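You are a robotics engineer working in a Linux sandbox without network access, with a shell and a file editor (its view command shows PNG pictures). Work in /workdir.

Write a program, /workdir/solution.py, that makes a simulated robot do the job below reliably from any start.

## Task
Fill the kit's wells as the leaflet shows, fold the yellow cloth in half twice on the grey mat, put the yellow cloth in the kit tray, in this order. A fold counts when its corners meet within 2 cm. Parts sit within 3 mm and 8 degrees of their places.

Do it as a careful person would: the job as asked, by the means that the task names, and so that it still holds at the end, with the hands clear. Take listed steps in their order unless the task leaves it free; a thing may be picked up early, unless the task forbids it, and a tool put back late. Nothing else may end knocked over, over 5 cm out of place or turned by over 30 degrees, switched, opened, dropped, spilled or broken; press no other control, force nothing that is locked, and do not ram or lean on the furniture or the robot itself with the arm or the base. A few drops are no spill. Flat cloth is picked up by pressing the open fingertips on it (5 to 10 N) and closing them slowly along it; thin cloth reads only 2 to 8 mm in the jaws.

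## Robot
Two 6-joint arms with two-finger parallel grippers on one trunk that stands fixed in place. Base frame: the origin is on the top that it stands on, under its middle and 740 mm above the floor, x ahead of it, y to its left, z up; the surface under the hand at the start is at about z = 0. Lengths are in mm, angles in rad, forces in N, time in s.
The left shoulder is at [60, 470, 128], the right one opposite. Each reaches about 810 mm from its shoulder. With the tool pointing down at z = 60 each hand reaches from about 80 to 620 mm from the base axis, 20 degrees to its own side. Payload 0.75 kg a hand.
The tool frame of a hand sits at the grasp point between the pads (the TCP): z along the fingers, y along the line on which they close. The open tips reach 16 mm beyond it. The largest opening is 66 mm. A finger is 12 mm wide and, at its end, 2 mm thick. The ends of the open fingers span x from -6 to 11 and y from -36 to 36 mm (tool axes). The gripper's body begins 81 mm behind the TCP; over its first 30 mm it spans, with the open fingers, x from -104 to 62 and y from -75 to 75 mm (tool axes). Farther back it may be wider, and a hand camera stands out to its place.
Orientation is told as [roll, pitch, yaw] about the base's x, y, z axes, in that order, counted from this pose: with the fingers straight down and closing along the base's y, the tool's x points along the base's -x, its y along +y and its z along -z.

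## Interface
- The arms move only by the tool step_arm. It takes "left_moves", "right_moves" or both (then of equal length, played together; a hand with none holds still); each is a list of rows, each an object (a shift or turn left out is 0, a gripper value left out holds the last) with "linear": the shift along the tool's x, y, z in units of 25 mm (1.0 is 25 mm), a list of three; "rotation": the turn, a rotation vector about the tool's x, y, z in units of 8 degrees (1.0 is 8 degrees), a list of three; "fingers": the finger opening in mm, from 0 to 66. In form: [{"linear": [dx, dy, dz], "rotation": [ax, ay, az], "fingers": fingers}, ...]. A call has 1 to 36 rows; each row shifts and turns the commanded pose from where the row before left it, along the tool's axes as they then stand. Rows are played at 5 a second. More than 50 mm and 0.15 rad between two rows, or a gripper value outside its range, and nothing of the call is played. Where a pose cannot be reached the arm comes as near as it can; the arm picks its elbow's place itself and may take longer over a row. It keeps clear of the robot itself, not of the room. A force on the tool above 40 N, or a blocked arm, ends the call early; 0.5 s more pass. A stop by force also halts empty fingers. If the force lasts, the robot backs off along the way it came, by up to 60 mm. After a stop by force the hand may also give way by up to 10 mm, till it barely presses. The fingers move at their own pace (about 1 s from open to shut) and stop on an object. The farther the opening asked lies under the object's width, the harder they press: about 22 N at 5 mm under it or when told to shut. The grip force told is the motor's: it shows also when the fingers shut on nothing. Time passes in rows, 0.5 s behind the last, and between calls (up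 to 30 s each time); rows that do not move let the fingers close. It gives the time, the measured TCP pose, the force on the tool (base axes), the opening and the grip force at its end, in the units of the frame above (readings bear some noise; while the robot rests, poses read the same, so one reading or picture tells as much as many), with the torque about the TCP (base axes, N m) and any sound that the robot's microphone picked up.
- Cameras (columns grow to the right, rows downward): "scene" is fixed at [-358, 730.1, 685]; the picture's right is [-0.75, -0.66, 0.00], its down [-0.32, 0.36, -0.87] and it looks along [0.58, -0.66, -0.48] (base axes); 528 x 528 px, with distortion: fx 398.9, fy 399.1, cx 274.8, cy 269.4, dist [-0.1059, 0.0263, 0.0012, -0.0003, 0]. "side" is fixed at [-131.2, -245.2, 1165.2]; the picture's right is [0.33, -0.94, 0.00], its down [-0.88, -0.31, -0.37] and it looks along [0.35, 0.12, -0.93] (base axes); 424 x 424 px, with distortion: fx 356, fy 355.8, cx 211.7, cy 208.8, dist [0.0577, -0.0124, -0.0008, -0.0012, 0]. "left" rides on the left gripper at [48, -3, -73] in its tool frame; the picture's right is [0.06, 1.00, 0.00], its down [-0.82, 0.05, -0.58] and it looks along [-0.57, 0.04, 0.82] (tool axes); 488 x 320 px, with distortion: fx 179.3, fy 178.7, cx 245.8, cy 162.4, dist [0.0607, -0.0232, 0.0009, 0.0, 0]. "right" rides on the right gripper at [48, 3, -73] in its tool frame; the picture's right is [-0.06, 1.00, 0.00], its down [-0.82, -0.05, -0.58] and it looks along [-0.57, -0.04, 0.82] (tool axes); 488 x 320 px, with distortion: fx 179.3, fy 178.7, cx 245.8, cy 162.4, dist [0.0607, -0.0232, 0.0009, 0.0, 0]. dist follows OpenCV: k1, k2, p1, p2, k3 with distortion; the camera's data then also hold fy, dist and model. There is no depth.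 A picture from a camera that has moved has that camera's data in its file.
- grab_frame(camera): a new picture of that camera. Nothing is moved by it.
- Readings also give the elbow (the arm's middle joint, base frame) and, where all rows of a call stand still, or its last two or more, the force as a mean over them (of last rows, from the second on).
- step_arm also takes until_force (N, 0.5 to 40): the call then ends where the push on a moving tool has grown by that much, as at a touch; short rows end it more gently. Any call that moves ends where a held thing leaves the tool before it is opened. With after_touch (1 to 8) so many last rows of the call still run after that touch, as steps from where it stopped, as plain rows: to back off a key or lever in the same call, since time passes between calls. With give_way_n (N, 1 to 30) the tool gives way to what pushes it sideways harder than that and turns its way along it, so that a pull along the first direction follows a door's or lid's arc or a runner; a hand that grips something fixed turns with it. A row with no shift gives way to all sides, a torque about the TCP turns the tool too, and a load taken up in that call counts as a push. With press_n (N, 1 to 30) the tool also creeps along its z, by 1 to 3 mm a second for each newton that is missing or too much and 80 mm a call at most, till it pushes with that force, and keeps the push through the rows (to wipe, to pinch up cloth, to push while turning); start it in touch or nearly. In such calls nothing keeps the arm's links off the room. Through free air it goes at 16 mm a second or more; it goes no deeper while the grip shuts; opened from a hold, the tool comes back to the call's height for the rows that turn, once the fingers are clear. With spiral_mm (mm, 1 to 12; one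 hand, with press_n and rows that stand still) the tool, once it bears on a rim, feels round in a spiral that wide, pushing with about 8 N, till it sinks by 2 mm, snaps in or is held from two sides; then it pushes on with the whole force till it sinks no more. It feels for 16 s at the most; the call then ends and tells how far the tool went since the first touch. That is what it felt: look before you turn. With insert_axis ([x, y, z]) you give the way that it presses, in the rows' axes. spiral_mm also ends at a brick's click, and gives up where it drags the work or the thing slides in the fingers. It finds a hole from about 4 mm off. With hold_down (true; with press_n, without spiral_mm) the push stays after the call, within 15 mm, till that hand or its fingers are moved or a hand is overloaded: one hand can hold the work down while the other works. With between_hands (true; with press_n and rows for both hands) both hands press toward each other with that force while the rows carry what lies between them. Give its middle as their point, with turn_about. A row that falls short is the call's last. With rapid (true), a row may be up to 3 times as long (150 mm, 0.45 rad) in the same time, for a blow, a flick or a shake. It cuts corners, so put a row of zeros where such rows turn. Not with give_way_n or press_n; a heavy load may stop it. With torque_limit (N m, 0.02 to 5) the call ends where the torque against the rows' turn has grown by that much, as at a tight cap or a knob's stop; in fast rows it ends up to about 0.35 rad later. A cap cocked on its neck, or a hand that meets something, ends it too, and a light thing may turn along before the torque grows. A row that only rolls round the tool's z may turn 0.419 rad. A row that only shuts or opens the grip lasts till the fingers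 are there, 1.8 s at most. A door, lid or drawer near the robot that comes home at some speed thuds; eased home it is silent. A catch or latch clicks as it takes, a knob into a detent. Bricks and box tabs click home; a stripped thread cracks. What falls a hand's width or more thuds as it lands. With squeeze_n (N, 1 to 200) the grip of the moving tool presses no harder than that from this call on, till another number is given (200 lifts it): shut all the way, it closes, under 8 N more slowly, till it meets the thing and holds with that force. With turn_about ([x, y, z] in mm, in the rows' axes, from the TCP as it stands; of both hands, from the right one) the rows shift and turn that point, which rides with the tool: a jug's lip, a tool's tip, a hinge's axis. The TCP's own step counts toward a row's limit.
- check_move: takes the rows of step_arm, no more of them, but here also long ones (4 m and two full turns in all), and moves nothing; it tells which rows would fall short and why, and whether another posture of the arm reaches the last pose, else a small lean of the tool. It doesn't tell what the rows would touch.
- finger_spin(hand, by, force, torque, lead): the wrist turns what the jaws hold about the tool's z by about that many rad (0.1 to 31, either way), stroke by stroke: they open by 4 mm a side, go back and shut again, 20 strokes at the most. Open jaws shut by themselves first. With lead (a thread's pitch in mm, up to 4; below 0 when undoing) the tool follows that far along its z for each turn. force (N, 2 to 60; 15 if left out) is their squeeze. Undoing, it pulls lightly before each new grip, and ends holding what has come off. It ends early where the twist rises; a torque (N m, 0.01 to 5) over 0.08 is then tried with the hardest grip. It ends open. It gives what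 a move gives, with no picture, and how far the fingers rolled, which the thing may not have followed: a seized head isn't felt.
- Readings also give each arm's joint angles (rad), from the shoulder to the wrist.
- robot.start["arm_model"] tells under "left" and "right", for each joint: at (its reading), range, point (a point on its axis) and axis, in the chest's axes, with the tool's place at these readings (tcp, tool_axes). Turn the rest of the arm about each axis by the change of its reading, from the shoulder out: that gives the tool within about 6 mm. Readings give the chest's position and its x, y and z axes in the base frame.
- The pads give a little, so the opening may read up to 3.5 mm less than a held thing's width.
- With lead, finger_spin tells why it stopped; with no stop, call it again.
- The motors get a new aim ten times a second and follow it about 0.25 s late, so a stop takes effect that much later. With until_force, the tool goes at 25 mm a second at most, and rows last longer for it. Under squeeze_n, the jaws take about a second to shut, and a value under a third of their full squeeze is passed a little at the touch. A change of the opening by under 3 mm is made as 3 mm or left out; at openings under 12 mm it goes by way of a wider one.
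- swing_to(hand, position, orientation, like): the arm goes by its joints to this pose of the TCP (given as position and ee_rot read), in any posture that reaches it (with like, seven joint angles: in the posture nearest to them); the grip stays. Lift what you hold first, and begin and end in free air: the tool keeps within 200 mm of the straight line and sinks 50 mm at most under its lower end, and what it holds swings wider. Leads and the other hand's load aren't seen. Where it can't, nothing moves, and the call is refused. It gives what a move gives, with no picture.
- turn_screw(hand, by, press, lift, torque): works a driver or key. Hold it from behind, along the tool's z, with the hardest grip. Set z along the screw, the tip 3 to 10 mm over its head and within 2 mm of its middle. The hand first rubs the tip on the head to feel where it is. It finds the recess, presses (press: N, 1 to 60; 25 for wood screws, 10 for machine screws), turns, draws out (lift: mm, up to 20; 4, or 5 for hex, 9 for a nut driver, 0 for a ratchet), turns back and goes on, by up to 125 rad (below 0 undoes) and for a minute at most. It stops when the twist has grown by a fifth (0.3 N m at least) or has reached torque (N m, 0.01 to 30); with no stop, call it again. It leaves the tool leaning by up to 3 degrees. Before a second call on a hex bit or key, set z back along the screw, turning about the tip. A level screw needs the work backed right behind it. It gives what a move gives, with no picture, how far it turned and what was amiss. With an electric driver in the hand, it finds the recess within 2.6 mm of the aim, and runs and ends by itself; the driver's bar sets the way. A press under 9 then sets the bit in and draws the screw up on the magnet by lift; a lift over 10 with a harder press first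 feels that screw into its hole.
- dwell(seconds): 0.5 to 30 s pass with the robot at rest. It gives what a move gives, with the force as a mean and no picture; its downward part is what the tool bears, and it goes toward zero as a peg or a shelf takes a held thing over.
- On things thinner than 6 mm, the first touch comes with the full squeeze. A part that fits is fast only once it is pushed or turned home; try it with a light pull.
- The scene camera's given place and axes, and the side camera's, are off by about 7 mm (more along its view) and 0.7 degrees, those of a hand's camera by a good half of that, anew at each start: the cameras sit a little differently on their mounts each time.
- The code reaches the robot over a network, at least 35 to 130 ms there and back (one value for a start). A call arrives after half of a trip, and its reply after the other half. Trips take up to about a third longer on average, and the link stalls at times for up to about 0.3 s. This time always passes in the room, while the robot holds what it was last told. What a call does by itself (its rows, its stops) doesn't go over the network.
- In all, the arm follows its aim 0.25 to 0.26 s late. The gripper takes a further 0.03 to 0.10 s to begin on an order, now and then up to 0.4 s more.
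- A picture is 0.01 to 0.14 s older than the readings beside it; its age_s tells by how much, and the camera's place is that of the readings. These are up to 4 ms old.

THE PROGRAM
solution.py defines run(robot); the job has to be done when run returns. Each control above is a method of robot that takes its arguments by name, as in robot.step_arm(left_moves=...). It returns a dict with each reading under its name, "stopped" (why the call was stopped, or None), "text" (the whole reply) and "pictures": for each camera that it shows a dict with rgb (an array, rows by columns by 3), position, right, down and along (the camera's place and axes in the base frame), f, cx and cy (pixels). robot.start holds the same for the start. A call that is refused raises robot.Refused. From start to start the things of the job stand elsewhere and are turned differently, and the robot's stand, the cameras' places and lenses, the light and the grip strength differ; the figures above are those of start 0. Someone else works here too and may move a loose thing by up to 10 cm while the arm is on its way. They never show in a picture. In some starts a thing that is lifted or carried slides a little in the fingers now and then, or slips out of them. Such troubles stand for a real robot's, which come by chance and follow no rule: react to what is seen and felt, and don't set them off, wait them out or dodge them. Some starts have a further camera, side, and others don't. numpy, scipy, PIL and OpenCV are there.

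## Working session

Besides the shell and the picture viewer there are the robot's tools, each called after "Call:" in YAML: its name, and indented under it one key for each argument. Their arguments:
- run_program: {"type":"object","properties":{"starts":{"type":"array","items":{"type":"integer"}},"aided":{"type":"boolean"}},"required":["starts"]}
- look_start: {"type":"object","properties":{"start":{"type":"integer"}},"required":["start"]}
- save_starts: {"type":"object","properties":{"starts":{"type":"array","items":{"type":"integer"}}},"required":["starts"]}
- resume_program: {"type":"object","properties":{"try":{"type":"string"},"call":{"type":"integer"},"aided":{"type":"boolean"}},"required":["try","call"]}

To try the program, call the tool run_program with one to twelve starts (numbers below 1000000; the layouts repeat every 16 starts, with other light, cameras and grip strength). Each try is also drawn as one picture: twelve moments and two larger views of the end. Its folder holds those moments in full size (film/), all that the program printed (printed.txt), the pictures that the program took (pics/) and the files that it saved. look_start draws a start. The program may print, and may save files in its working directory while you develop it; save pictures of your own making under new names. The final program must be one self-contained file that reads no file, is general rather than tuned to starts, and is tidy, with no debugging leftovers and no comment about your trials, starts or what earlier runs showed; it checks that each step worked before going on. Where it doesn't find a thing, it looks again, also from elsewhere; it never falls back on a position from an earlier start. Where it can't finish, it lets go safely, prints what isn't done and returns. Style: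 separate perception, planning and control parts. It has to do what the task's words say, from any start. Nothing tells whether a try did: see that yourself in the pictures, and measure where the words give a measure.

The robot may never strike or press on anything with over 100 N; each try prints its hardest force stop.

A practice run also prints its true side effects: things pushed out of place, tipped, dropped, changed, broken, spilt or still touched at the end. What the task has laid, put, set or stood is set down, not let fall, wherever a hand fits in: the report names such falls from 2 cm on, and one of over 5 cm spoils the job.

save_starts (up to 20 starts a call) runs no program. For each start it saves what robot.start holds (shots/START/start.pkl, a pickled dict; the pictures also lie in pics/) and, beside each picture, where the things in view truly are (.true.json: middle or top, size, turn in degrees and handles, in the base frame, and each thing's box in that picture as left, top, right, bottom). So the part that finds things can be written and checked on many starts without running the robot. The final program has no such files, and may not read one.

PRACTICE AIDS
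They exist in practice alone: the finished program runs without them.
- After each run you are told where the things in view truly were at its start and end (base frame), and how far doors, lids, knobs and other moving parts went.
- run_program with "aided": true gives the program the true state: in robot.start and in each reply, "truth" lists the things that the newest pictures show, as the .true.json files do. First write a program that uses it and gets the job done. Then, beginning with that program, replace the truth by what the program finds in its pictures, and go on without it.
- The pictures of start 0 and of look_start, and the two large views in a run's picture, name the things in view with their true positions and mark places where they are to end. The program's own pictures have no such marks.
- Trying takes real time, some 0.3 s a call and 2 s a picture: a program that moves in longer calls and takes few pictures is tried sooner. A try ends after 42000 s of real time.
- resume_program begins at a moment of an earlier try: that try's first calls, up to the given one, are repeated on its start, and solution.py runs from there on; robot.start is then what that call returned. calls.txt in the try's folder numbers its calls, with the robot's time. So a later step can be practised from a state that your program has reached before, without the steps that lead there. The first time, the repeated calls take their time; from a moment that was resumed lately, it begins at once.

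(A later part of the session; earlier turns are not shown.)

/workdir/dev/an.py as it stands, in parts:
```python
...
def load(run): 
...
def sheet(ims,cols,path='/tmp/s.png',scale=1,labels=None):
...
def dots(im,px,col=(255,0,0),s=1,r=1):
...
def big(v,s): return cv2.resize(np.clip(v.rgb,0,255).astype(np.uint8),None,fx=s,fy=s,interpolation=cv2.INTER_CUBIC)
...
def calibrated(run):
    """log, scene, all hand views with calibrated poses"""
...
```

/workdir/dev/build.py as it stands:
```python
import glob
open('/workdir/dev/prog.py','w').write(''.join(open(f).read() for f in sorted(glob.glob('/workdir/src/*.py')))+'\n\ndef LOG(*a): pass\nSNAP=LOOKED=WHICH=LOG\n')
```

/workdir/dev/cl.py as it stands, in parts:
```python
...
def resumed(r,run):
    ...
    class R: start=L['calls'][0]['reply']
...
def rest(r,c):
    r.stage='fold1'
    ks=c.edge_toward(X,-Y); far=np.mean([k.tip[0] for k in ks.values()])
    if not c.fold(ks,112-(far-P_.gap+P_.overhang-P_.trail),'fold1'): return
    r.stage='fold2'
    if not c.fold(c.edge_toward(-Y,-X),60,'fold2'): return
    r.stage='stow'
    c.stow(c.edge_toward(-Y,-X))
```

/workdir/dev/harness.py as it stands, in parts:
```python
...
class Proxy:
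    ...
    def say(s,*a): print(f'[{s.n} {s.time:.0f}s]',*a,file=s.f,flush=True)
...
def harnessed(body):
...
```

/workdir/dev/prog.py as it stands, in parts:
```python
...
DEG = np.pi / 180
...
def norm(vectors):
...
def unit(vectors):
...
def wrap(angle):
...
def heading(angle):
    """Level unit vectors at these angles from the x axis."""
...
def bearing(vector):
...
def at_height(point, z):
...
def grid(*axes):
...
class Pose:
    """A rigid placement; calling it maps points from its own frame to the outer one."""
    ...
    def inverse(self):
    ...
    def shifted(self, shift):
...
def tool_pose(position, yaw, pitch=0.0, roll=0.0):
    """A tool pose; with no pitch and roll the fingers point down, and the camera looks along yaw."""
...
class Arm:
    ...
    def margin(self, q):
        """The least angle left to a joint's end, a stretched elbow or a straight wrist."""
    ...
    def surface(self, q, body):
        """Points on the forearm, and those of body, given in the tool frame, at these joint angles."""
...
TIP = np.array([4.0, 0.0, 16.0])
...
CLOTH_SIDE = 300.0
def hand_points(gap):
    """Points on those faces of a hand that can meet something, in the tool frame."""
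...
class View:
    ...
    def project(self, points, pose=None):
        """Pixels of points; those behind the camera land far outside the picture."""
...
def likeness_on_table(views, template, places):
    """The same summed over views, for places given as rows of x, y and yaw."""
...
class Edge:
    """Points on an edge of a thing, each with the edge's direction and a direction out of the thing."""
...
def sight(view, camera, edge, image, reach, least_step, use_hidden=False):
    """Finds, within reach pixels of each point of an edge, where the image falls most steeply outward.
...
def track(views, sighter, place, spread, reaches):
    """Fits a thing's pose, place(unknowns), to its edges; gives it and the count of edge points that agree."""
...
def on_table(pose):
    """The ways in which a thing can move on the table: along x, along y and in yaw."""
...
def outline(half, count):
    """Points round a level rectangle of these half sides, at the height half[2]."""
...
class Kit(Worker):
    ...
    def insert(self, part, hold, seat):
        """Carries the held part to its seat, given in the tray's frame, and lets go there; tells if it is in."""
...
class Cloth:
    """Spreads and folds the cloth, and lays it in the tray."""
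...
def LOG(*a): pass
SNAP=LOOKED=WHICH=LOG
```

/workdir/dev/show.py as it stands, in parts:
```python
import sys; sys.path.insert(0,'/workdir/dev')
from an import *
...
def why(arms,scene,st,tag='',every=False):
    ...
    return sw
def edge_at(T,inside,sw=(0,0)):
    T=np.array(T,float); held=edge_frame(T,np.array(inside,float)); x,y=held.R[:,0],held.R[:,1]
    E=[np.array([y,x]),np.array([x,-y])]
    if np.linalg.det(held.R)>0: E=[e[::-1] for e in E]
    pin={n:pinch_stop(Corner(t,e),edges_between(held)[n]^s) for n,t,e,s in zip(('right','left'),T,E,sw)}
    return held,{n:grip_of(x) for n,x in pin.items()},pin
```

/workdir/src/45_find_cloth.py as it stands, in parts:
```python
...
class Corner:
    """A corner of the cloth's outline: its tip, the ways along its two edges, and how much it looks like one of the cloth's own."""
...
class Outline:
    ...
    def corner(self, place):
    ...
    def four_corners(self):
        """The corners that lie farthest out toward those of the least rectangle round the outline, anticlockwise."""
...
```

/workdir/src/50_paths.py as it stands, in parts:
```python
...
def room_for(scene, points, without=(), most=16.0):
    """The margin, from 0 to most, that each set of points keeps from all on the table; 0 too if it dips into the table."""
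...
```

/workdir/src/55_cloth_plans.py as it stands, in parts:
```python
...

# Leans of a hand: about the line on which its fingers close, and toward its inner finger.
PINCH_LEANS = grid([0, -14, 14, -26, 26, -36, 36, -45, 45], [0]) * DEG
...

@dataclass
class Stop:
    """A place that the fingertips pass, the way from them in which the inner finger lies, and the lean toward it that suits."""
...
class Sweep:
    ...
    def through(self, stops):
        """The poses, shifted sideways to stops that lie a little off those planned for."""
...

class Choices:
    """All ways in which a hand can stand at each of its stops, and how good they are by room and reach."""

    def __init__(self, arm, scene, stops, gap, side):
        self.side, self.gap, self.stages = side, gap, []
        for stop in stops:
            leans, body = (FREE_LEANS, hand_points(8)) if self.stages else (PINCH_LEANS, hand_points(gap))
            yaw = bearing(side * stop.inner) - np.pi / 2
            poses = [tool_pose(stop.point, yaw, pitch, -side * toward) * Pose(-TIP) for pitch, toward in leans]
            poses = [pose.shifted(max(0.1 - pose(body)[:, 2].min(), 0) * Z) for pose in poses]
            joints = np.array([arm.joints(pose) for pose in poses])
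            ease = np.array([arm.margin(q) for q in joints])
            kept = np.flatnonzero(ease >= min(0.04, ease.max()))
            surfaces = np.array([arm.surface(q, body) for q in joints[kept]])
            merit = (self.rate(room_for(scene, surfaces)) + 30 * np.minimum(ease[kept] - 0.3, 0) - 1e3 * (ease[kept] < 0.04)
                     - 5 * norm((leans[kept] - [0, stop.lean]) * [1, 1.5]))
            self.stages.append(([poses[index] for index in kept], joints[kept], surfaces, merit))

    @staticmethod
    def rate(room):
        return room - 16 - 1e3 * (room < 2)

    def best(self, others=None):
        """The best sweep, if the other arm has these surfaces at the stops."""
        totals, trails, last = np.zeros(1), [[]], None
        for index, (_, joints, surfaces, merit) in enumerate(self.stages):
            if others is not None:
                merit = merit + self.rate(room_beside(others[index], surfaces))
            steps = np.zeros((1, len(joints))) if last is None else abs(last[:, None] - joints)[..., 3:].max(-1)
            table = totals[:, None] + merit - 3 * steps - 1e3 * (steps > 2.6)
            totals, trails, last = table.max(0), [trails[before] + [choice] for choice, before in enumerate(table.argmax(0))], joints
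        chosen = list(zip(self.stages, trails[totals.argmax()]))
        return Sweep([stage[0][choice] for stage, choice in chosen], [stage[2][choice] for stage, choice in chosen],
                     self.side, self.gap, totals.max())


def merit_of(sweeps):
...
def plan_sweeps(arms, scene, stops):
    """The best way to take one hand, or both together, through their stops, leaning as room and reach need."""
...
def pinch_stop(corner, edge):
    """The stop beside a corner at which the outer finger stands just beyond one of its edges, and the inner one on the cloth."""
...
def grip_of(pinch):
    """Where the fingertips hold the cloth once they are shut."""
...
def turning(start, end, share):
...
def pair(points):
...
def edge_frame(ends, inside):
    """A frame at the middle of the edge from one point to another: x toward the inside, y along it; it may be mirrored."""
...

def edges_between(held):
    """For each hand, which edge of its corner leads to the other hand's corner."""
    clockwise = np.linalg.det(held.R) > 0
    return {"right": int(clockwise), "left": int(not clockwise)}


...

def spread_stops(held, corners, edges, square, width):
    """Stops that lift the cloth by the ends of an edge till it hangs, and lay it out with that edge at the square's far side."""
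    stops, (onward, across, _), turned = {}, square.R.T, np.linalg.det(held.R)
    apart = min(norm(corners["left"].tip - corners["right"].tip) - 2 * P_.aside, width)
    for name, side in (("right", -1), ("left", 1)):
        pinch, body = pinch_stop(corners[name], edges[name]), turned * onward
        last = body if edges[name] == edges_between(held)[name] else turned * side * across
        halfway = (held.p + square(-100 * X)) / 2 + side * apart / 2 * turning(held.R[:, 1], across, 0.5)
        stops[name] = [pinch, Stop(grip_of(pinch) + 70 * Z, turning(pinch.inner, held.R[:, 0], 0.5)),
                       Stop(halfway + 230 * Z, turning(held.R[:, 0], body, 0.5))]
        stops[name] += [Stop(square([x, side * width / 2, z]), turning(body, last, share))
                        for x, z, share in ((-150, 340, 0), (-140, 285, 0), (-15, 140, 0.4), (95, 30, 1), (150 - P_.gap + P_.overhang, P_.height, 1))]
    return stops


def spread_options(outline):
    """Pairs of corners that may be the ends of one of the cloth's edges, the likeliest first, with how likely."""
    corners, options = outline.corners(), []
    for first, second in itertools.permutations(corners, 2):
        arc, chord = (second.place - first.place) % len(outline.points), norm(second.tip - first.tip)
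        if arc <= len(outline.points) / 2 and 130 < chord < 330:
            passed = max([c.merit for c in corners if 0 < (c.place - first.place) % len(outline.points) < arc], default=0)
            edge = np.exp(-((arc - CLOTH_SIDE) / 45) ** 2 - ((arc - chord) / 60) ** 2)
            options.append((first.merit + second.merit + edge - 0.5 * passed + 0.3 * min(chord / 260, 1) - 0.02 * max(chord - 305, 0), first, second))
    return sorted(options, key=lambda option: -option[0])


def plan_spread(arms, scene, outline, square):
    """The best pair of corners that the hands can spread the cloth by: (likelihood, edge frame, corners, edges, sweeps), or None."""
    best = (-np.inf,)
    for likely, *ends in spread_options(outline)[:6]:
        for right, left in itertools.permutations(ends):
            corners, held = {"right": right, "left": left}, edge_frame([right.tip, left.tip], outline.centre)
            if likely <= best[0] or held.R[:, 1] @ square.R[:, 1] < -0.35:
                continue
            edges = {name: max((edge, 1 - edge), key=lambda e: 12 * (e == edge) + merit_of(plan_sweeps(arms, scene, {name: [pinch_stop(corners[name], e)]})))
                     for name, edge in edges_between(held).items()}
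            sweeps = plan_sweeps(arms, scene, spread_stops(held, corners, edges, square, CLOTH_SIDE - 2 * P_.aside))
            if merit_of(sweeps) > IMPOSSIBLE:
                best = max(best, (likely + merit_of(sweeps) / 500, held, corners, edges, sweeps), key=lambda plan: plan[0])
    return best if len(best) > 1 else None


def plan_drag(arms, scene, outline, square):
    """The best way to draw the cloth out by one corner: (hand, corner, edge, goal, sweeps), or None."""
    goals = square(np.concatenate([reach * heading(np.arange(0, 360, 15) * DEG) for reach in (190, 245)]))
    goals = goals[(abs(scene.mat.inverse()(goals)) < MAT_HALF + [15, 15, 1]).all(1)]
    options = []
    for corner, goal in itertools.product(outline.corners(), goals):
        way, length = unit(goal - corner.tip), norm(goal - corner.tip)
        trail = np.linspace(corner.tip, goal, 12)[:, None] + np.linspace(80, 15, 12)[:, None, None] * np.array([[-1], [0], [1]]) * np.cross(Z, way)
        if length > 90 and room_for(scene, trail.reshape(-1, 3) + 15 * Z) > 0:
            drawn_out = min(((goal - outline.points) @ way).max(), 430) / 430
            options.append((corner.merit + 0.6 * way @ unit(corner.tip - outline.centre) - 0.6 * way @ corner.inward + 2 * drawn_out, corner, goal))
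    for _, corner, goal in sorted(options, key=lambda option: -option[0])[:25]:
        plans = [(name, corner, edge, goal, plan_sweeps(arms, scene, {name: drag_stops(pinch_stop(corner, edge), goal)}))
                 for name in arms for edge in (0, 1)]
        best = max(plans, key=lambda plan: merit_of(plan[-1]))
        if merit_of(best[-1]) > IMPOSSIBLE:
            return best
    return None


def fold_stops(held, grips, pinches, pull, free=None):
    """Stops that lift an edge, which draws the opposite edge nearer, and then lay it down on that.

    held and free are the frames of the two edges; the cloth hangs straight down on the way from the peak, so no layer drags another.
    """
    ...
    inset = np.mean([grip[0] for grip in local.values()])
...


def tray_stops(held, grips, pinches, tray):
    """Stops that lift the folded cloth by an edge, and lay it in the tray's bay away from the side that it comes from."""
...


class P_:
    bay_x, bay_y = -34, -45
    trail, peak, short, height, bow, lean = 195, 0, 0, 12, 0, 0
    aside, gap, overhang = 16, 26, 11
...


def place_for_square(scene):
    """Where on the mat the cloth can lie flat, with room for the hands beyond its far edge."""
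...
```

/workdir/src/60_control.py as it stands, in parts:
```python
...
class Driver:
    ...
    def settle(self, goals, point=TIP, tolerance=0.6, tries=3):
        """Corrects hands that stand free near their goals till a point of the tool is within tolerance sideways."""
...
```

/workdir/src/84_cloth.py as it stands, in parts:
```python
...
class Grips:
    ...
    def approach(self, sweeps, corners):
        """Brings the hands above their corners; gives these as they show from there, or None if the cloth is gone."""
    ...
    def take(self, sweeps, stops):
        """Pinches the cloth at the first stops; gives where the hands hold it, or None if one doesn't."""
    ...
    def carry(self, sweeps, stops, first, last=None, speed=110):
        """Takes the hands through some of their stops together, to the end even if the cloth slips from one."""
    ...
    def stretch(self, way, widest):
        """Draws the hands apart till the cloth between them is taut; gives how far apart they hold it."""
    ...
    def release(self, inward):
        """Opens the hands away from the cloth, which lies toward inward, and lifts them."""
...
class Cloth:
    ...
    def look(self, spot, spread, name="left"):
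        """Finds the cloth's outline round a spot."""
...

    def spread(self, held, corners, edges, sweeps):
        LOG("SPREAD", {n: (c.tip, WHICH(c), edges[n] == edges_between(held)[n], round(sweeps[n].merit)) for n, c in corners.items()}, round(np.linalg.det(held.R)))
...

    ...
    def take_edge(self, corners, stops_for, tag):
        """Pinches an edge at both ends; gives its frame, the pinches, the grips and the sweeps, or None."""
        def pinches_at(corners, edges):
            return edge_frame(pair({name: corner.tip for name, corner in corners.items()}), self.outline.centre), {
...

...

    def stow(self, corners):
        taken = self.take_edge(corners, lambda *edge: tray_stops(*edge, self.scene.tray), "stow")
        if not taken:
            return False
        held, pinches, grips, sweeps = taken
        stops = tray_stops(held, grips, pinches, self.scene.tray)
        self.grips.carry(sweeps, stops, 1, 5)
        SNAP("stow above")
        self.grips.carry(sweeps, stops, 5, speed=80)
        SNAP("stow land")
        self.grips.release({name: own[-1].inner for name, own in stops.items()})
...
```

Call:
resume_program:
  try: "013_start20"
  call: 230
  aided: true

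```text
start 20: the program ran to its end; ended at 404 s after 45 calls; force stops 0; side effects: none; picture: runs/016_start20/film.png
truly, at the start (base frame, mm): swab tube middle [264.0, -8.0, 42.0], turned 162.0 degrees; air blower middle [323.0, -110.0, 49.0], turned -92.0 degrees; dust brush middle [325.0, -4.0, 35.0], turned -9.0 degrees; spray bottle middle [334.0, -186.0, 51.0], turned 121.0 degrees; putty jar middle [325.0, -302.0, 23.0], turned 23.0 degrees; yellow cloth middle [151.0, 102.0, 20.0], its own corners [[68.0, 150.0, 6.0], [132.0, 86.0, 1.0], [170.0, -30.0, 27.0], [228.0, 200.0, 1.0]], 31% lying open; grey mat top [272.0, -70.0, 0.0], turned -90.0 degrees; kit tray top [93.0, -220.0, 4.0], turned -90.0 degrees; leaflet middle [500.0, -136.0, 133.0], turned -92.0 degrees; kit tray middle [125.0, -220.0, 15.0], turned -90.0 degrees
truly, at the end (base frame, mm): swab tube middle [226.0, -277.0, 46.0], turned 148.0 degrees; air blower middle [227.0, -228.0, 53.0], turned -92.0 degrees; dust brush middle [226.0, -320.0, 39.0], turned -39.0 degrees; spray bottle middle [225.0, -123.0, 55.0], turned 136.0 degrees; putty jar middle [226.0, -175.0, 27.0], turned 53.0 degrees; yellow cloth middle [154.0, 168.0, 3.0], its own corners [[72.0, 315.0, 10.0], [92.0, 306.0, 1.0], [106.0, 13.0, 1.0], [135.0, 94.0, 4.0]], 52% lying open; grey mat top [272.0, -70.0, 0.0], turned -90.0 degrees; kit tray top [93.0, -220.0, 4.0], turned -90.0 degrees; kit tray middle [125.0, -220.0, 15.0], turned -90.0 degrees; leaflet middle [500.0, -136.0, 133.0], turned -92.0 degrees
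```

```bash
cd /workdir && cat runs/016_start20/log.txt | cut -c1-230; python3 dev/snaps.py 'pinch|peak|land|free|above' 4 016_start20; cp /tmp/s.png /tmp/t.png;  python3 dev/outl.py . 4 016_start20
```

```text
[4 352s] square [210. 185.   0.] 0.0
[12 360s] LOOK heap 4 [[376, 329, 7], [85, 308, 11], [112, 13, 1], [394, 57, 1]] [273, 285, 292, 296, 399, 411] 0.98 13.0 | seen 94 [291, 291, 280, 276] 10
[12 360s] fold1 [-1033, -1135, -127] {'right': (array([391.8,  52.8,   0. ]), 'c3@5 m0.11'), 'left': (array([375.6, 327.9,   0. ]), 'c0@1 m0.81')}
[16 369s] aim right [-3.8 -1.6  0. ] 0.11 0.08 [130.9   0.4   1.5]
[17 369s] aim left [ 0.6 -2.   0. ] 0.81 0.72 [100.7   0.2   1.1]
[21 375s] pinched [375.2  63.9   3.6] [ -4.  -11.7   7.2] 6.2
[23 379s] pinched [366.5 308.6   4.6] [ 3.5 -1.9 10.8] 3.2
[28 383s] free right [None, None]
[28 383s] free left [None, (array([-13.8, -14.8,   0. ]), np.float64(0.89))]
[28 383s] fold1 peak [[170, 132, 138], [7, 135, 12], [0, -159, 1], [155, -108, 114]] [[171, 115, 131], [147, -125, 130]] [1.9, 1.6]
[32 389s] fold1 land [[10, 134, 23], [9, 133, 1], [-13, -156, 1], [5, -107, 8]] [[9, 119, 12], [8, -121, 11]] [1.9, 1.9]
[36 393s] fold1 free [[-11, 145, 10], [8, 134, 1], [-13, -158, 1], [25, -81, 4]] [[-2, 117, 86], [6, -136, 78]] [30.0, 30.0]
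[45 403s] LOOK fold1 4 [[73, 314, 10], [93, 305, 1], [107, 12, 1], [136, 93, 4]] [24, 86, 216, 230, 293, 304] 0.52 17.0 | seen 49 [301, 112, 300, 149] 29
[45 403s] fold2 [-1067, -2191, -1139, -1244] {'right': (array([109.8,  14.2,   0. ]), 'c2@3 m0.62'), 'left': (array([222.1,  13.7,   0. ]), 'c2@115 m0.51')}
[45 403s] real 227
```

View /tmp/t.png

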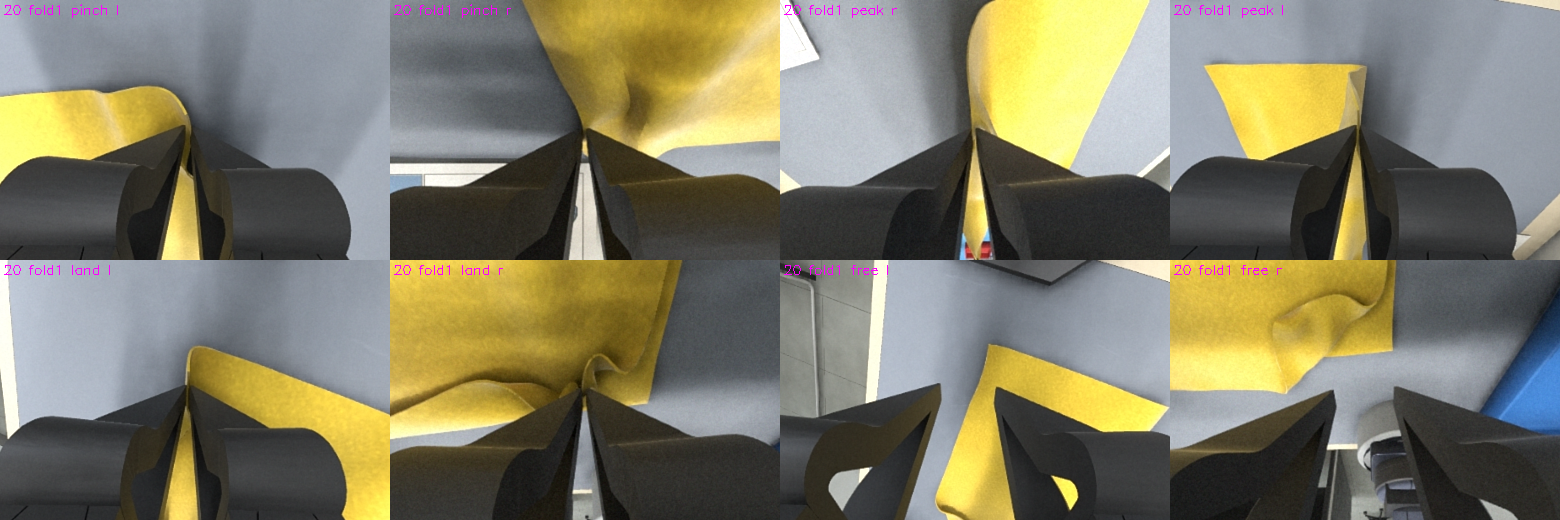

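View /tmp/s.png

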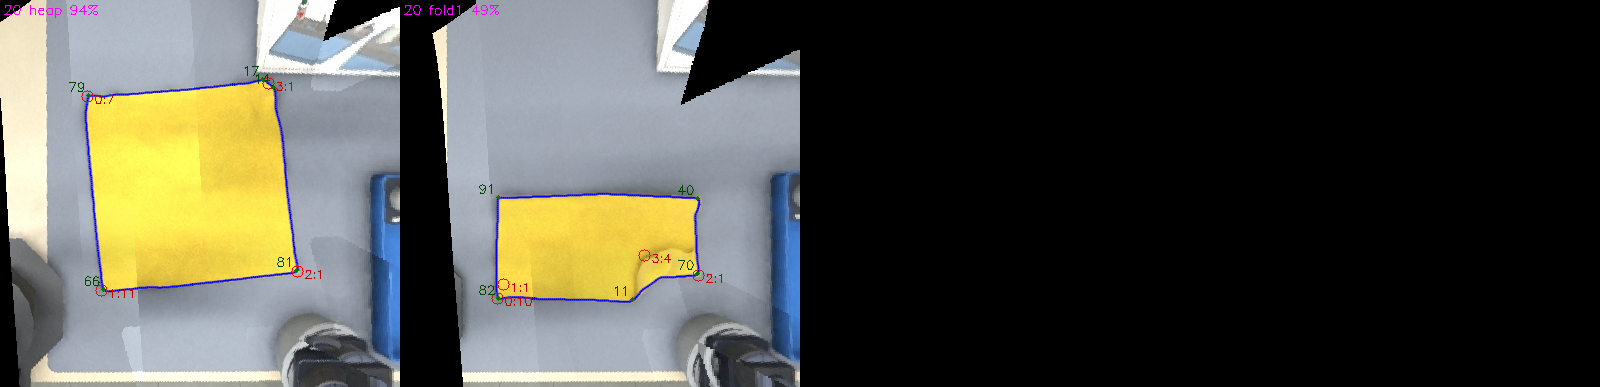

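```bash
cd /workdir
python3 - <<'E'
p='src/55_cloth_plans.py'; s=open(p).read()
a=s.index('# Leans of a hand'); b=s.index('@dataclass\nclass Sweep')
s=s[:a]+'''# Stances of a hand: its lean about the line on which its fingers close, its lean toward the inner finger, and a turn.
PINCH_STANCES = grid([0, -12, 12, -24, 24, -35, 35, -45, 45], [0], [0, -14, 14, -28, 28]) * DEG
FREE_STANCES = np.array([stance for stance in grid([0, -14, 14, -26, 26, -36, 36, -45, 45, -55, 55], [0, -15, 15, -30, 30, -45, 45], [0, -24, 24])
                         if norm(stance) < 62]) * DEG
PINCH_GAP, PINCH_OVERHANG = 30.0, 5.0
IMPOSSIBLE = -500


@dataclass
class Stop:
    """A place that the fingertips pass, the way from them in which the inner finger lies, and points that the camera should see from there."""
    point: np.ndarray
    inner: np.ndarray
    lean: float = 0.0
    sights: np.ndarray = field(default_factory=lambda: np.zeros((0, 3)))


'''+s[b:]
a=s.index('        for stop in stops:\n            leans, body'); b=s.index('    @staticmethod\n    def rate')
s=s[:a]+'''        for stop in stops:
            stances, body = (FREE_STANCES, hand_points(8)) if self.stages else (PINCH_STANCES, hand_points(gap))
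            yaw = bearing(side * stop.inner) - np.pi / 2
            poses = [tool_pose(stop.point, yaw + turn, pitch, -side * toward) * Pose(-TIP) for pitch, toward, turn in stances]
            poses = [pose.shifted(max(0.1 - pose(body)[:, 2].min(), 0) * Z) for pose in poses]
            joints = np.array([arm.joints(pose) for pose in poses])
            ease = np.array([arm.margin(q) for q in joints])
            kept = np.flatnonzero(ease >= min(0.04, ease.max()))
            poses, surfaces = [poses[index] for index in kept], np.array([arm.surface(q, body) for q in joints[kept]])
            merit = (self.rate(room_for(scene, surfaces)) + 30 * np.minimum(ease[kept] - 0.3, 0) - 1e3 * (ease[kept] < 0.04)
                     - 5 * norm((stances[kept] - [0, stop.lean, 0]) * [1, 1.5, 3])
                     + [2 * in_sight(pose * arm.mount, stop.sights).sum() - len(stop.sights) for pose in poses])
            self.stages.append((poses, joints[kept], surfaces, merit))

'''+s[b:]
s=s.replace('''class Choices:''','''def in_sight(camera, points):
    """Which points show in the part of a hand camera's picture that the shut fingers leave free."""
    x, y, z = camera.inverse()(points).T
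    return (abs(x) < 1.15 * z) & (y > -0.8 * z) & (y < 0.4 * np.minimum(abs(x), z / 2) - 0.25 * z)


class Choices:''')
a=s.index('def spread_stops'); b=s.index('def spread_options')
s=s[:a]+'''def pinches_at(corners, inside):
    """The frame of the edge between the hands' corners, and the stop at which each hand pinches it."""
    held = edge_frame(pair({name: corner.tip for name, corner in corners.items()}), inside)
    clockwise = np.linalg.det(held.R) > 0
    return held, {"right": pinch_stop(corners["right"], int(clockwise)), "left": pinch_stop(corners["left"], int(not clockwise))}


HANGING = 3


def spread_stops(held, grips, pinches, square, width):
    """Stops that lift the cloth by the ends of an edge till it hangs, and lay it out with that edge at the square's far side."""
    stops, (onward, across, _) = {}, square.R.T
    inner, apart = np.linalg.det(held.R) * onward, min(norm(grips["left"] - grips["right"]), width)
    for name, side in (("right", -1), ("left", 1)):
        halfway = (held.p + square(-100 * X)) / 2 + side * apart / 2 * turning(held.R[:, 1], across, 0.5)
        stops[name] = [pinches[name], Stop(at_height(grips[name], 70), turning(pinches[name].inner, held.R[:, 0], 0.5)),
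                       Stop(halfway + 230 * Z, turning(held.R[:, 0], inner, 0.5))]
        stops[name] += [Stop(square([x, side * width / 2, z]), inner)
                        for x, z in ((-150, 345), (-140, 295), (-10, 145), (105, 30), (150 - P_.gap + P_.overhang, P_.height))]
    return stops


'''+s[b:]
a=s.index('def edges_between'); b=s.index('def pinches_at'); s=s[:a]+s[b:]
a=s.index('def plan_spread'); b=s.index('def plan_drag')
s=s[:a]+'''def plan_edge(arms, scene, corners, inside, stops_for):
    """The sweeps of both hands that pinch the edge between two corners and pass the stops for it; None if there is no room or reach."""
    held, pinches = pinches_at(corners, inside)
    for stops in ({name: [pinch] for name, pinch in pinches.items()}, stops_for(held, {name: grip_of(pinch) for name, pinch in pinches.items()}, pinches)):
        sweeps = plan_sweeps(arms, scene, stops)
        if merit_of(sweeps) < IMPOSSIBLE:
            return None
    return sweeps


def plan_spread(arms, scene, outline, square):
    """The likeliest pair of corners that the hands can spread the cloth by: (likelihood, corners, sweeps), or None."""
    for likely, *ends in spread_options(outline)[:6]:
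        for right, left in itertools.permutations(sorted(ends, key=lambda corner: corner.tip[1])):
            corners = {"right": right, "left": left}
            sweeps = unit(left.tip - right.tip) @ square.R[:, 1] > -0.35 and plan_edge(
                arms, scene, corners, outline.centre, lambda *edge: spread_stops(*edge, square, CLOTH_SIDE - 2 * P_.aside))
            if sweeps:
                return likely, corners, sweeps
    return None


'''+s[b:]
a=s.index('def fold_stops'); b=s.index('def tray_stops')
s=s[:a]+'''def drawn_edge(held, pull):
    """The frame of the cloth's free edge, about where it lies once the held edge has been lifted and pulled back."""
    return held * Pose(min(P_.gap - P_.overhang - pull + P_.trail, CLOTH_SIDE) * X, np.diag([-1, 1, 1]))


PEAK = 3


def fold_stops(held, grips, pinches, pull, free):
    """Stops that lift an edge, which draws the opposite edge nearer, and then lay it down on that.

    held and free are the frames of the two edges; the cloth hangs straight down on the way from the peak, so no layer drags another.
    """
    stops, local = {}, {name: held.inverse()(grip) * [1, 1, 0] for name, grip in grips.items()}
    inset, onward = np.mean([grip[0] for grip in local.values()]), held.R[:, 0]
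    for name, grip in local.items():
        peak = free([CLOTH_SIDE / 2 + grip[0] - inset + P_.fold, grip[1], CLOTH_SIDE / 2 - inset + P_.peak])
        landing = free(grip + P_.short * X + P_.height * Z)
        sights = free(grid([0, 40], grip[1] + np.sign(grip[1]) * np.array([-40, 16]), [0]))
        stops[name] = [pinches[name], Stop(held(grip + 50 * Z), onward), Stop(held(grip + [-pull, 0, 150]), onward), Stop(peak, onward, 0, sights),
                       Stop((peak + landing) / 2 + P_.bow * Z, -free.R[:, 0], P_.lean / 2), Stop(landing, -free.R[:, 0], P_.lean)]
    return stops


'''+s[b:]
s=s.replace("trail, peak, short, height, bow, lean = 195, 0, 0, 12, 0, 0","trail, peak, fold, short, height, bow, lean = 195, 0, 6, 10, 12, 0, 0")
open(p,'w').write(s)

p='src/45_find_cloth.py'; s=open(p).read()
s+='''
    def follow_edge(self, views, before, guess):
        """The frame of an edge of the cloth that lay at before, and has since been drawn to about guess."""
        places = np.flatnonzero(before.inverse()(self.points)[:, 0] < 65)[::5]
        points, along = before.inverse()(self.points[places]), unit(self.along(places, 4) - self.along(places, -4))
        level = Pose(guess.p, guess.R * [1, np.linalg.det(guess.R), 1])
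        turn = before.R @ guess.R.T @ level.R
        edge = Edge(level.inverse()(guess(points + Z)), along @ turn, np.cross(along, Z) @ turn)
        shifts = grid(np.arange(-36, 37, 4), np.arange(-24, 25, 4), np.arange(-12, 13, 3) * DEG)
        template = [("yellow", edge.points - 4 * edge.outward), ("not yellow", edge.points + 4 * edge.outward)]
        start = shifts[(likeness_on_table(views, template, shifts + [*level.p[:2], level.yaw]) - norm(shifts / [12, 6, 0.05])).argmax()]
        pose, agreeing = track(views, lambda view, camera, reach: sight(view, camera, edge, view.yellowness, reach, 0.2),
                               lambda x: on_table(level)(start + x), [6, 4, 0.03], (6, 3))
        LOG("follow", start, agreeing, len(places))
        return pose * level.inverse() * guess if agreeing > 12 else guess
'''
open(p,'w').write(s)

p='src/84_cloth.py'; s=open(p).read()
a=s.index('    def spread(self'); b=s.index('    def stow')
s=s[:a]+'''    def take_edge(self, corners, sweeps, tag):
        """Pinches the edge between two corners at both ends; gives its frame, the grips and the pinches, or None."""
        LOG(tag, sweeps and round(merit_of(sweeps)), {n: (c.tip, WHICH(c)) for n, c in corners.items()})
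        corners = sweeps and self.grips.approach(sweeps, corners)
        if not corners:
            return None
        held, pinches = pinches_at(corners, self.outline.centre)
        grips = self.grips.take(sweeps, {name: [pinch] for name, pinch in pinches.items()})
        SNAP(tag + " pinch", held)
        return grips and (held, grips, pinches)

    def spread(self, corners, sweeps):
        edge = self.take_edge(corners, sweeps, "spread")
        if edge:
            width = min(norm(edge[1]["left"] - edge[1]["right"]) - 12, 240)
            self.grips.carry(sweeps, spread_stops(*edge, self.square, width), 1, HANGING + 1, speed=150)
            stops = spread_stops(*edge, self.square, self.grips.stretch(self.square.R[:, 1], 290))
            SNAP(f"spread hang {np.linalg.det(edge[0].R):.0f}", self.square)
            self.grips.carry(sweeps, stops, HANGING)
            SNAP("spread land")
            self.grips.release(dict.fromkeys(stops, -self.square.R[:, 0]))

    def edge_toward(self, way, first):
        """The corners of the flat cloth's edge that lies farthest toward a way; the right hand's is the one toward first."""
        corners = sorted(self.outline.four_corners(), key=lambda corner: -corner.tip @ way)[:2]
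        return dict(zip(("right", "left"), sorted(corners, key=lambda corner: -corner.tip @ first)))

    def fold(self, way, first, pull, tag):
        corners, before = self.edge_toward(way, first), pinches_at(self.edge_toward(-way, first), self.outline.centre)[0]
        sweeps = plan_edge(self.arms, self.scene, corners, self.outline.centre, lambda *edge: fold_stops(*edge, pull, drawn_edge(edge[0], pull)))
        edge = self.take_edge(corners, sweeps, tag)
        if not edge:
            return False
        guess = drawn_edge(edge[0], pull)
        self.grips.carry(sweeps, fold_stops(*edge, pull, guess), 1, PEAK + 1)
        free = self.outline.follow_edge([self.driver.look(name) for name in sweeps], before, guess)
        LOG("free", guess.inverse()(free.p), round(wrap(free.yaw - guess.yaw) / DEG, 1))
        SNAP(tag + " peak", free, ())
        stops = fold_stops(*edge, pull, free)
        self.grips.carry(sweeps, stops, PEAK, speed=80)
        self.driver.settle({name: sweep.through(stops[name])[-1] for name, sweep in sweeps.items()}, tolerance=2.5, tries=1)
        SNAP(tag + " land", free)
        self.grips.release(dict.fromkeys(stops, free.R[:, 0]))
        SNAP(tag + " free", free)
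        self.look(free(75 * X), 90)
        return True

'''+s[b:]
s=s.replace('''        taken = self.take_edge(corners, lambda *edge: tray_stops(*edge, self.scene.tray), "stow")
        if not taken:
            return False
        held, pinches, grips, sweeps = taken
        stops = tray_stops(held, grips, pinches, self.scene.tray)
''','''        sweeps = plan_edge(self.arms, self.scene, corners, self.outline.centre, lambda *edge: tray_stops(*edge, self.scene.tray))
        edge = self.take_edge(corners, sweeps, "stow")
        if not edge:
            return False
        stops = tray_stops(*edge, self.scene.tray)
''')
s=s.replace('SNAP("stow land")','SNAP("stow land", self.scene.tray)')
open(p,'w').write(s)
p='dev/cl.py'; s=open(p).read()
s=s.replace("c.fold(ks,112","c.fold(X,-Y,125").replace("c.fold(c.edge_toward(-Y,-X),60","c.fold(-Y,-X,60")
open(p,'w').write(s)
p='dev/show.py'; s=open(p).read()
a=s.index('def edge_at'); s=s[:a]+'''def edge_at(T,inside):
    T=np.array(T,float); held=edge_frame(T,np.array(inside,float)); x,y=held.R[:,0],held.R[:,1]
    E=[np.array([y,x]),np.array([x,-y])]
    if np.linalg.det(held.R)>0: E=[e[::-1] for e in E]
    held,pin=pinches_at({n:Corner(t,e) for n,t,e in zip(('right','left'),T,E)},np.array(inside,float))
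    return held,{n:grip_of(x) for n,x in pin.items()},pin
'''
open(p,'w').write(s)
E
python3 dev/build.py; cat > /tmp/a.py <<'E'
import sys,time; sys.path.insert(0,'/workdir/dev')
from show import *
for run in ('013_start24','013_start18'):
  L=load(run); k=L['keep']; arms,scene=k['arms'],k['scene']; sq=place_for_square(scene); print(run,scene.leaflet.p,scene.tray.p,sq.p,sq.yaw/DEG)
  e=edge_at(sq([(150,-150,0),(150,150,0)]),sq.p); pull=125-(sq.p[0]+135-195); t=time.time()
  why(arms,scene,fold_stops(*e,pull,drawn_edge(e[0],pull)),'fold1',run=='013_start24'); print(time.time()-t)
  why(arms,scene,tray_stops(*edge_at([(125,20,0),(273,20,0)],(200,90,0)),scene.tray),'tray',run=='013_start24')
  for x0,y0 in ((110,15),(125,15),(140,15),(110,50),(140,50),(125,50)):
    e=edge_at([(x0,y0,0),(x0+148,y0,0)],(200,190,0)); why(arms,scene,fold_stops(*e,60,drawn_edge(e[0],60)),f'fold2 {x0} {y0}',(x0,y0)==(125,50) and run=='013_start24')
E
time python3 /tmp/a.py
```

```text
013_start24 [473. -70.   0.] [  73.1 -220.8    0. ] [185. 200.   0.] 0.0
fold1 {'right': -18, 'left': -3}
    right 0 [333  66   0] lean [-26 -50] cam [-38 -72] ease 0.21 room 16 beside 16 
    right 1 [320  66  50] lean [  0 -24] cam [  0 -97] ease 0.43 room 16 beside 16 
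    right 2 [320  66 150] lean [  0 -43] cam [  0 -89] ease 0.58 room 16 beside 16 
    right 3 [281  66 135] lean [  0 -24] cam [  0 -97] ease 0.40 room 16 beside 16 
    right 4 [215  66  73] lean [0 0] cam [   0 -100] ease 0.31 room 16 beside 16 
    right 5 [150  66  12] lean [0 0] cam [   0 -100] ease 0.42 room 16 beside 16 
    left 0 [333 334   0] lean [0 0] cam [  0 100] ease 0.60 room 16 beside 16 
    left 1 [320 334  50] lean [0 0] cam [  0 100] ease 0.77 room 16 beside 16 
    left 2 [320 334 150] lean [0 0] cam [  0 100] ease 0.87 room 16 beside 16 
    left 3 [281 334 135] lean [0 0] cam [  0 100] ease 0.92 room 16 beside 16 
    left 4 [215 334  73] lean [0 0] cam [  0 100] ease 0.67 room 16 beside 16 
    left 5 [150 334  12] lean [50  0] cam [  0 100] ease 0.63 room 16 beside 16 
2.3279647827148438
tray {'left': -61, 'right': -56}
    left 0 [257  22   0] lean [20  0] cam [-97   0] ease 0.54 room 8 beside 16 [391 -10  75]
    left 1 [257  35  70] lean [24  0] cam [-97   0] ease 0.65 room 16 beside 16 
    left 2 [257  35 245] lean [0 0] cam [-100    0] ease 0.31 room 16 beside 16 
    left 3 [176 -55 254] lean [ 0 25] cam [-99   0] ease 0.27 room 16 beside 16 
    left 4 [  96 -145  254] lean [16 70] cam [-97   0] ease 0.68 room 16 beside 16 
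    left 5 [  96 -135  144] lean [ 0 49] cam [-99   0] ease 0.70 room 16 beside 16 
    left 6 [  96 -190   74] lean [ 0 49] cam [-99   0] ease 0.42 room 16 beside 16 
    left 7 [  97 -235   29] lean [-14  61] cam [-82  36] ease 0.25 room 8 beside 15 [ 27   6 217]
    left 8 [  97 -250   16] lean [ 0 70] cam [-99   0] ease 0.25 room 15 beside 16 [ 200 -155   64]
    right 0 [141  22   0] lean [-18   9] cam [ 86 -45] ease 0.53 room 8 beside 16 [28 44 81]
    right 1 [141  35  70] lean [-22   9] cam [ 88 -39] ease 0.55 room 16 beside 16 
    right 2 [141  35 245] lean [-26 -66] cam [73 32] ease 0.51 room 16 beside 16 
    right 3 [ 60 -55 254] lean [  0 -49] cam [99  0] ease 0.86 room 16 beside 16 
    right 4 [ -19 -146  254] lean [0 0] cam [99  0] ease 0.51 room 16 beside 16 
    right 5 [ -19 -136  144] lean [-43   0] cam [89  0] ease 0.70 room 16 beside 16 
    right 6 [ -19 -191   74] lean [-43   0] cam [89  0] ease 0.91 room 16 beside 16 
    right 7 [ -18 -236   29] lean [-42 -26] cam [89  0] ease 0.67 room 15 beside 15 [ -41 -259   42]
    right 8 [ -18 -251   16] lean [0 0] cam [99  0] ease 0.62 room 16 beside 16 
fold2 110 15 {'left': -3, 'right': -1070}
fold2 125 15 {'left': -13, 'right': -66}
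fold2 140 15 {'right': -22, 'left': -41}
fold2 110 50 {'right': -43, 'left': -23}
    right 0 [126  52   0] lean [-20   5] cam [ 94 -23] ease 0.46 room 3 beside 16 [11 46 81]
fold2 140 50 {'right': -19, 'left': -33}
fold2 125 50 {'left': -10, 'right': -56}
    left 0 [257  52   0] lean [20  0] cam [-97   0] ease 0.63 room 8 beside 16 [391  19  75]
    left 1 [257  65  50] lean [24  0] cam [-97   0] ease 0.72 room 16 beside 16 
    left 2 [257   5 150] lean [0 0] cam [-100    0] ease 0.58 room 16 beside 16 
    left 3 [257  44 135] lean [0 0] cam [-100    0] ease 0.74 room 16 beside 16 
    left 4 [257 109  73] lean [0 0] cam [-100    0] ease 0.96 room 16 beside 16 
    left 5 [257 175  12] lean [0 0] cam [-100    0] ease 0.70 room 16 beside 16 
    right 0 [141  52   0] lean [-18   9] cam [ 86 -45] ease 0.41 room 16 beside 16 
    right 1 [141  65  50] lean [-22   9] cam [ 88 -39] ease 0.39 room 16 beside 16 
    right 2 [141   5 150] lean [-41 -46] cam [73 32] ease 0.59 room 16 beside 16 
    right 3 [141  44 135] lean [-26 -66] cam [73 32] ease 0.20 room 9 beside 16 [  8 -39 150]
    right 4 [141 109  73] lean [-20 -45] cam [ 91 -40] ease 0.55 room 16 beside 16 
    right 5 [141 175  12] lean [-20 -45] cam [ 91 -40] ease 0.38 room 16 beside 16 
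013_start18 [497.  32.   0.] [ 122.4 -220.8    0. ] [200. 195.   0.] 0.0
fold1 {'right': -14, 'left': -2}
3.0342326164245605
tray {'right': -40, 'left': -61}
fold2 110 15 {'right': -40, 'left': -54}
fold2 125 15 {'left': -3, 'right': -66}
fold2 140 15 {'right': -27, 'left': -30}
fold2 110 50 {'right': -37, 'left': -23}
fold2 140 50 {'right': -21, 'left': -17}
fold2 125 50 {'right': -31, 'left': -17}
real	1m6.362s
user	1m5.885s
sys	0m0.389s
```

```bash
cd /workdir && sed -i 's/merit - 3 \* steps/merit - 6 * steps/' src/55_cloth_plans.py && sed -i 's/c.fold(X,-Y,125/c.fold(X,-Y,138/' dev/cl.py && python3 dev/build.py; cat > solution.py <<'E'
import sys; sys.path.insert(0,'/workdir/dev')
from cl import *
def body(r):
    d,scene,views=resumed(r,'013_start20'); c=Cloth(d,scene,views); r.say('square',c.square.p,c.square.yaw/DEG)
    c.look(c.square.p,150); r.stage='open'
    for way in (-X,X):
        ks=c.edge_toward(way,-Y); c.spread(ks,plan_edge(c.arms,scene,ks,c.outline.centre,lambda *e:spread_stops(*e,c.square,268))); c.look(c.square.p,150)
    rest(r,c)
run=harnessed(body)
E
python3 - <<'E'
import sys; sys.path.insert(0,'/workdir/dev')
from an import *
L,sc,vs=calibrated('013_start20')
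ims=[]
for v in vs:
    px=v.project(np.array([60,470,40.]))
    if 60<px[0]<430 and 20<px[1]<200 and len(ims)<3 and (not ims or v.index>last+3):
        im=big(v,2); last=v.index
        for r,z,c in ((108,0,(255,0,0)),(108,20,(255,0,0)),(70,60,(0,255,0)),(70,130,(0,255,255))): dots(im,v.project(np.array([60,470,z])+r*heading(np.arange(0,6.3,.1))),c,2)
        ims.append(im[:450])
sheet(ims,2)
E
```

```text
(no output)
```

View /tmp/s.png

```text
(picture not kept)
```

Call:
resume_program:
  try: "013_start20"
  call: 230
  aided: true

```text
start 20: the program ran to its end; ended at 418 s after 53 calls; force stops 0; side effects: kit cloth is still touched; picture: runs/017_start20/film.png
truly, at the start (base frame, mm): swab tube middle [264.0, -8.0, 42.0], turned 162.0 degrees; air blower middle [323.0, -110.0, 49.0], turned -92.0 degrees; dust brush middle [325.0, -4.0, 35.0], turned -9.0 degrees; spray bottle middle [334.0, -186.0, 51.0], turned 121.0 degrees; putty jar middle [325.0, -302.0, 23.0], turned 23.0 degrees; yellow cloth middle [151.0, 102.0, 20.0], its own corners [[68.0, 150.0, 6.0], [132.0, 86.0, 1.0], [170.0, -30.0, 27.0], [228.0, 200.0, 1.0]], 31% lying open; grey mat top [272.0, -70.0, 0.0], turned -90.0 degrees; kit tray top [93.0, -220.0, 4.0], turned -90.0 degrees; leaflet middle [500.0, -136.0, 133.0], turned -92.0 degrees; kit tray middle [125.0, -220.0, 15.0], turned -90.0 degrees
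truly, at the end (base frame, mm): swab tube middle [226.0, -277.0, 46.0], turned 148.0 degrees; air blower middle [227.0, -228.0, 53.0], turned -92.0 degrees; dust brush middle [226.0, -320.0, 39.0], turned -39.0 degrees; spray bottle middle [225.0, -123.0, 55.0], turned 136.0 degrees; putty jar middle [226.0, -175.0, 27.0], turned 53.0 degrees; yellow cloth middle [167.0, 301.0, 12.0], its own corners [[72.0, 301.0, 8.0], [357.0, 332.0, 5.0], [210.0, 343.0, 1.0], [47.0, 245.0, 1.0]], 40% lying open; grey mat top [272.0, -70.0, 0.0], turned -90.0 degrees; kit tray top [93.0, -220.0, 4.0], turned -90.0 degrees; kit tray middle [125.0, -220.0, 15.0], turned -90.0 degrees; leaflet middle [500.0, -136.0, 133.0], turned -92.0 degrees
```

```bash
cd /workdir && cat runs/017_start20/log.txt | cut -c1-230; python3 dev/snaps.py 'peak|land|free|above|hang' 4 017_start20; cp /tmp/s.png /tmp/t.png;  python3 dev/outl.py . 4 017_start20
```

```text
[4 352s] square [210. 185.   0.] 0.0
[12 360s] LOOK heap 4 [[376, 329, 7], [85, 308, 11], [112, 13, 1], [394, 57, 1]] [273, 285, 292, 296, 399, 411] 0.98 13.0 | seen 94 [292, 291, 279, 276] 10
[12 360s] spread -56 {'right': (array([114.2,  15. ,   0. ]), 'c2@2 m0.75'), 'left': (array([ 85.1, 304.5,   0. ]), 'c1@4 m0.67')}
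[16 373s] aim right [-1.6 -0.9  0. ] 0.75 0.92 [87.6  0.2  0.3]
[17 373s] aim left [0.4 1.8 0. ] 0.67 0.89 [92.2  0.1  0.9]
[21 379s] pinched [ 96.5 291.3   5.2] [-4.1  0.7  7.2] 1.9
[23 382s] pinched [118.4  39.8   3.5] [-3.6 -8.8  8.8] 1.4
[25 382s] spread pinch [[286, 149, 4], [9, 143, 18], [11, -129, 0], [284, -130, 1]] [[10, 131, 5], [8, -122, 3]] [1.9, 1.4]
[26 385s] STOP stopped in row 5 (right hand): the held thing left the tool; the commanded pose is now the measured one
[29 390s] stretch 289 False [ 1.9 -1.7  3.2] [ 2.5 10.5  7.7]
[31 390s] spread hang 1 [[-169, 164, 72], [-149, 162, 350], [-107, 181, 118], [-161, 53, 1]] [[-150, 144, 348], [-150, -144, 350]] [1.6, 0.0]
[45 410s] LOOK open 4 [[73, 300, 8], [358, 332, 5], [211, 343, 1], [48, 244, 1]] [62, 144, 147, 190, 287, 322] 0.4 36.0 | seen 36 [310, 127, 298, 20] 44
[45 410s] spread None {'right': (array([354.8, 311.2,   0. ]), 'c1@21 m0.22'), 'left': (array([356.9, 331.2,   0. ]), 'c1@1 m0.35')}
[53 417s] LOOK open 4 [[73, 300, 8], [358, 332, 5], [211, 343, 1], [48, 244, 1]] [62, 144, 147, 190, 287, 322] 0.4 36.0 | seen 36 [310, 126, 298, 19] 43
[53 417s] fold1 None {'right': (array([354.6, 311.8,   0. ]), 'c1@20 m0.18'), 'left': (array([357.3, 331. ,   0. ]), 'c1@1 m0.37')}
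[53 417s] real 323
```

```bash
cd /workdir && python3 dev/snaps.py 'pinch|hang' 4 017_start20; cat dev/calls.py; python3 dev/calls.py 017_start20 right 373 386 | cut -c1-200
```

```text
import sys; sys.path.insert(0,'/workdir/dev')
from an import *
L=load(sys.argv[1]); hand=sys.argv[2]; a,b=map(float,sys.argv[3:5]); arm=L['keep']['arms'][hand]
for i,c in enumerate(L['calls']):
    r=c['reply']
    if a<=c['time']<=b and hand+'_position' in r and (hand+'_moves' in c['kw'] or c['name']!='step_arm'):
        e=r[hand+'_ee_rot']; p=arm.true_pose(arm.read_joints(tool_pose(r[hand+'_position'],e[2],e[1],e[0])))
        rows=c['kw'].get(hand+'_moves',[]); s=np.sum([x.get('linear',[0,0,0]) for x in rows],0)*25
        print(i,round(c['time'],1),c['name'][:4],len(rows),s,[k for k in c['kw'] if 'moves' not in k][:1],'tip',p(TIP),'f',np.array(r[hand+'_wrist_force']),r[hand+'_finger_gap'],(r.get('stopped') or '')[15:70])
18 374.8 step 4 [34.8 -2.  61.7] [] tip [113.2  30.4  26.4] f [1.1 2.3 2.9] 25.9 
19 376.0 step 3 [ 8.6 -3.  16. ] [] tip [111.5  30.4   8.1] f [0.6 1.  3.3] 25.9 
22 380.4 step 3 [-0.  0. -0.] ['press_n'] tip [111.3  31.8   3.3] f [0.2 0.9 6.6] 25.9 
23 382.4 step 7 [ -1.2 -15.9   0.7] ['press_n'] tip [118.4  39.8   3.5] f [-3.6 -8.8  8.8] 1.4 
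26 384.7 step 15 [-175.   152.  -257.9] [] tip [122.3  40.6  72.9] f [-1.3 -3.8 -0.2] 0.0 5 (right hand): the held thing left the tool; the comma
```

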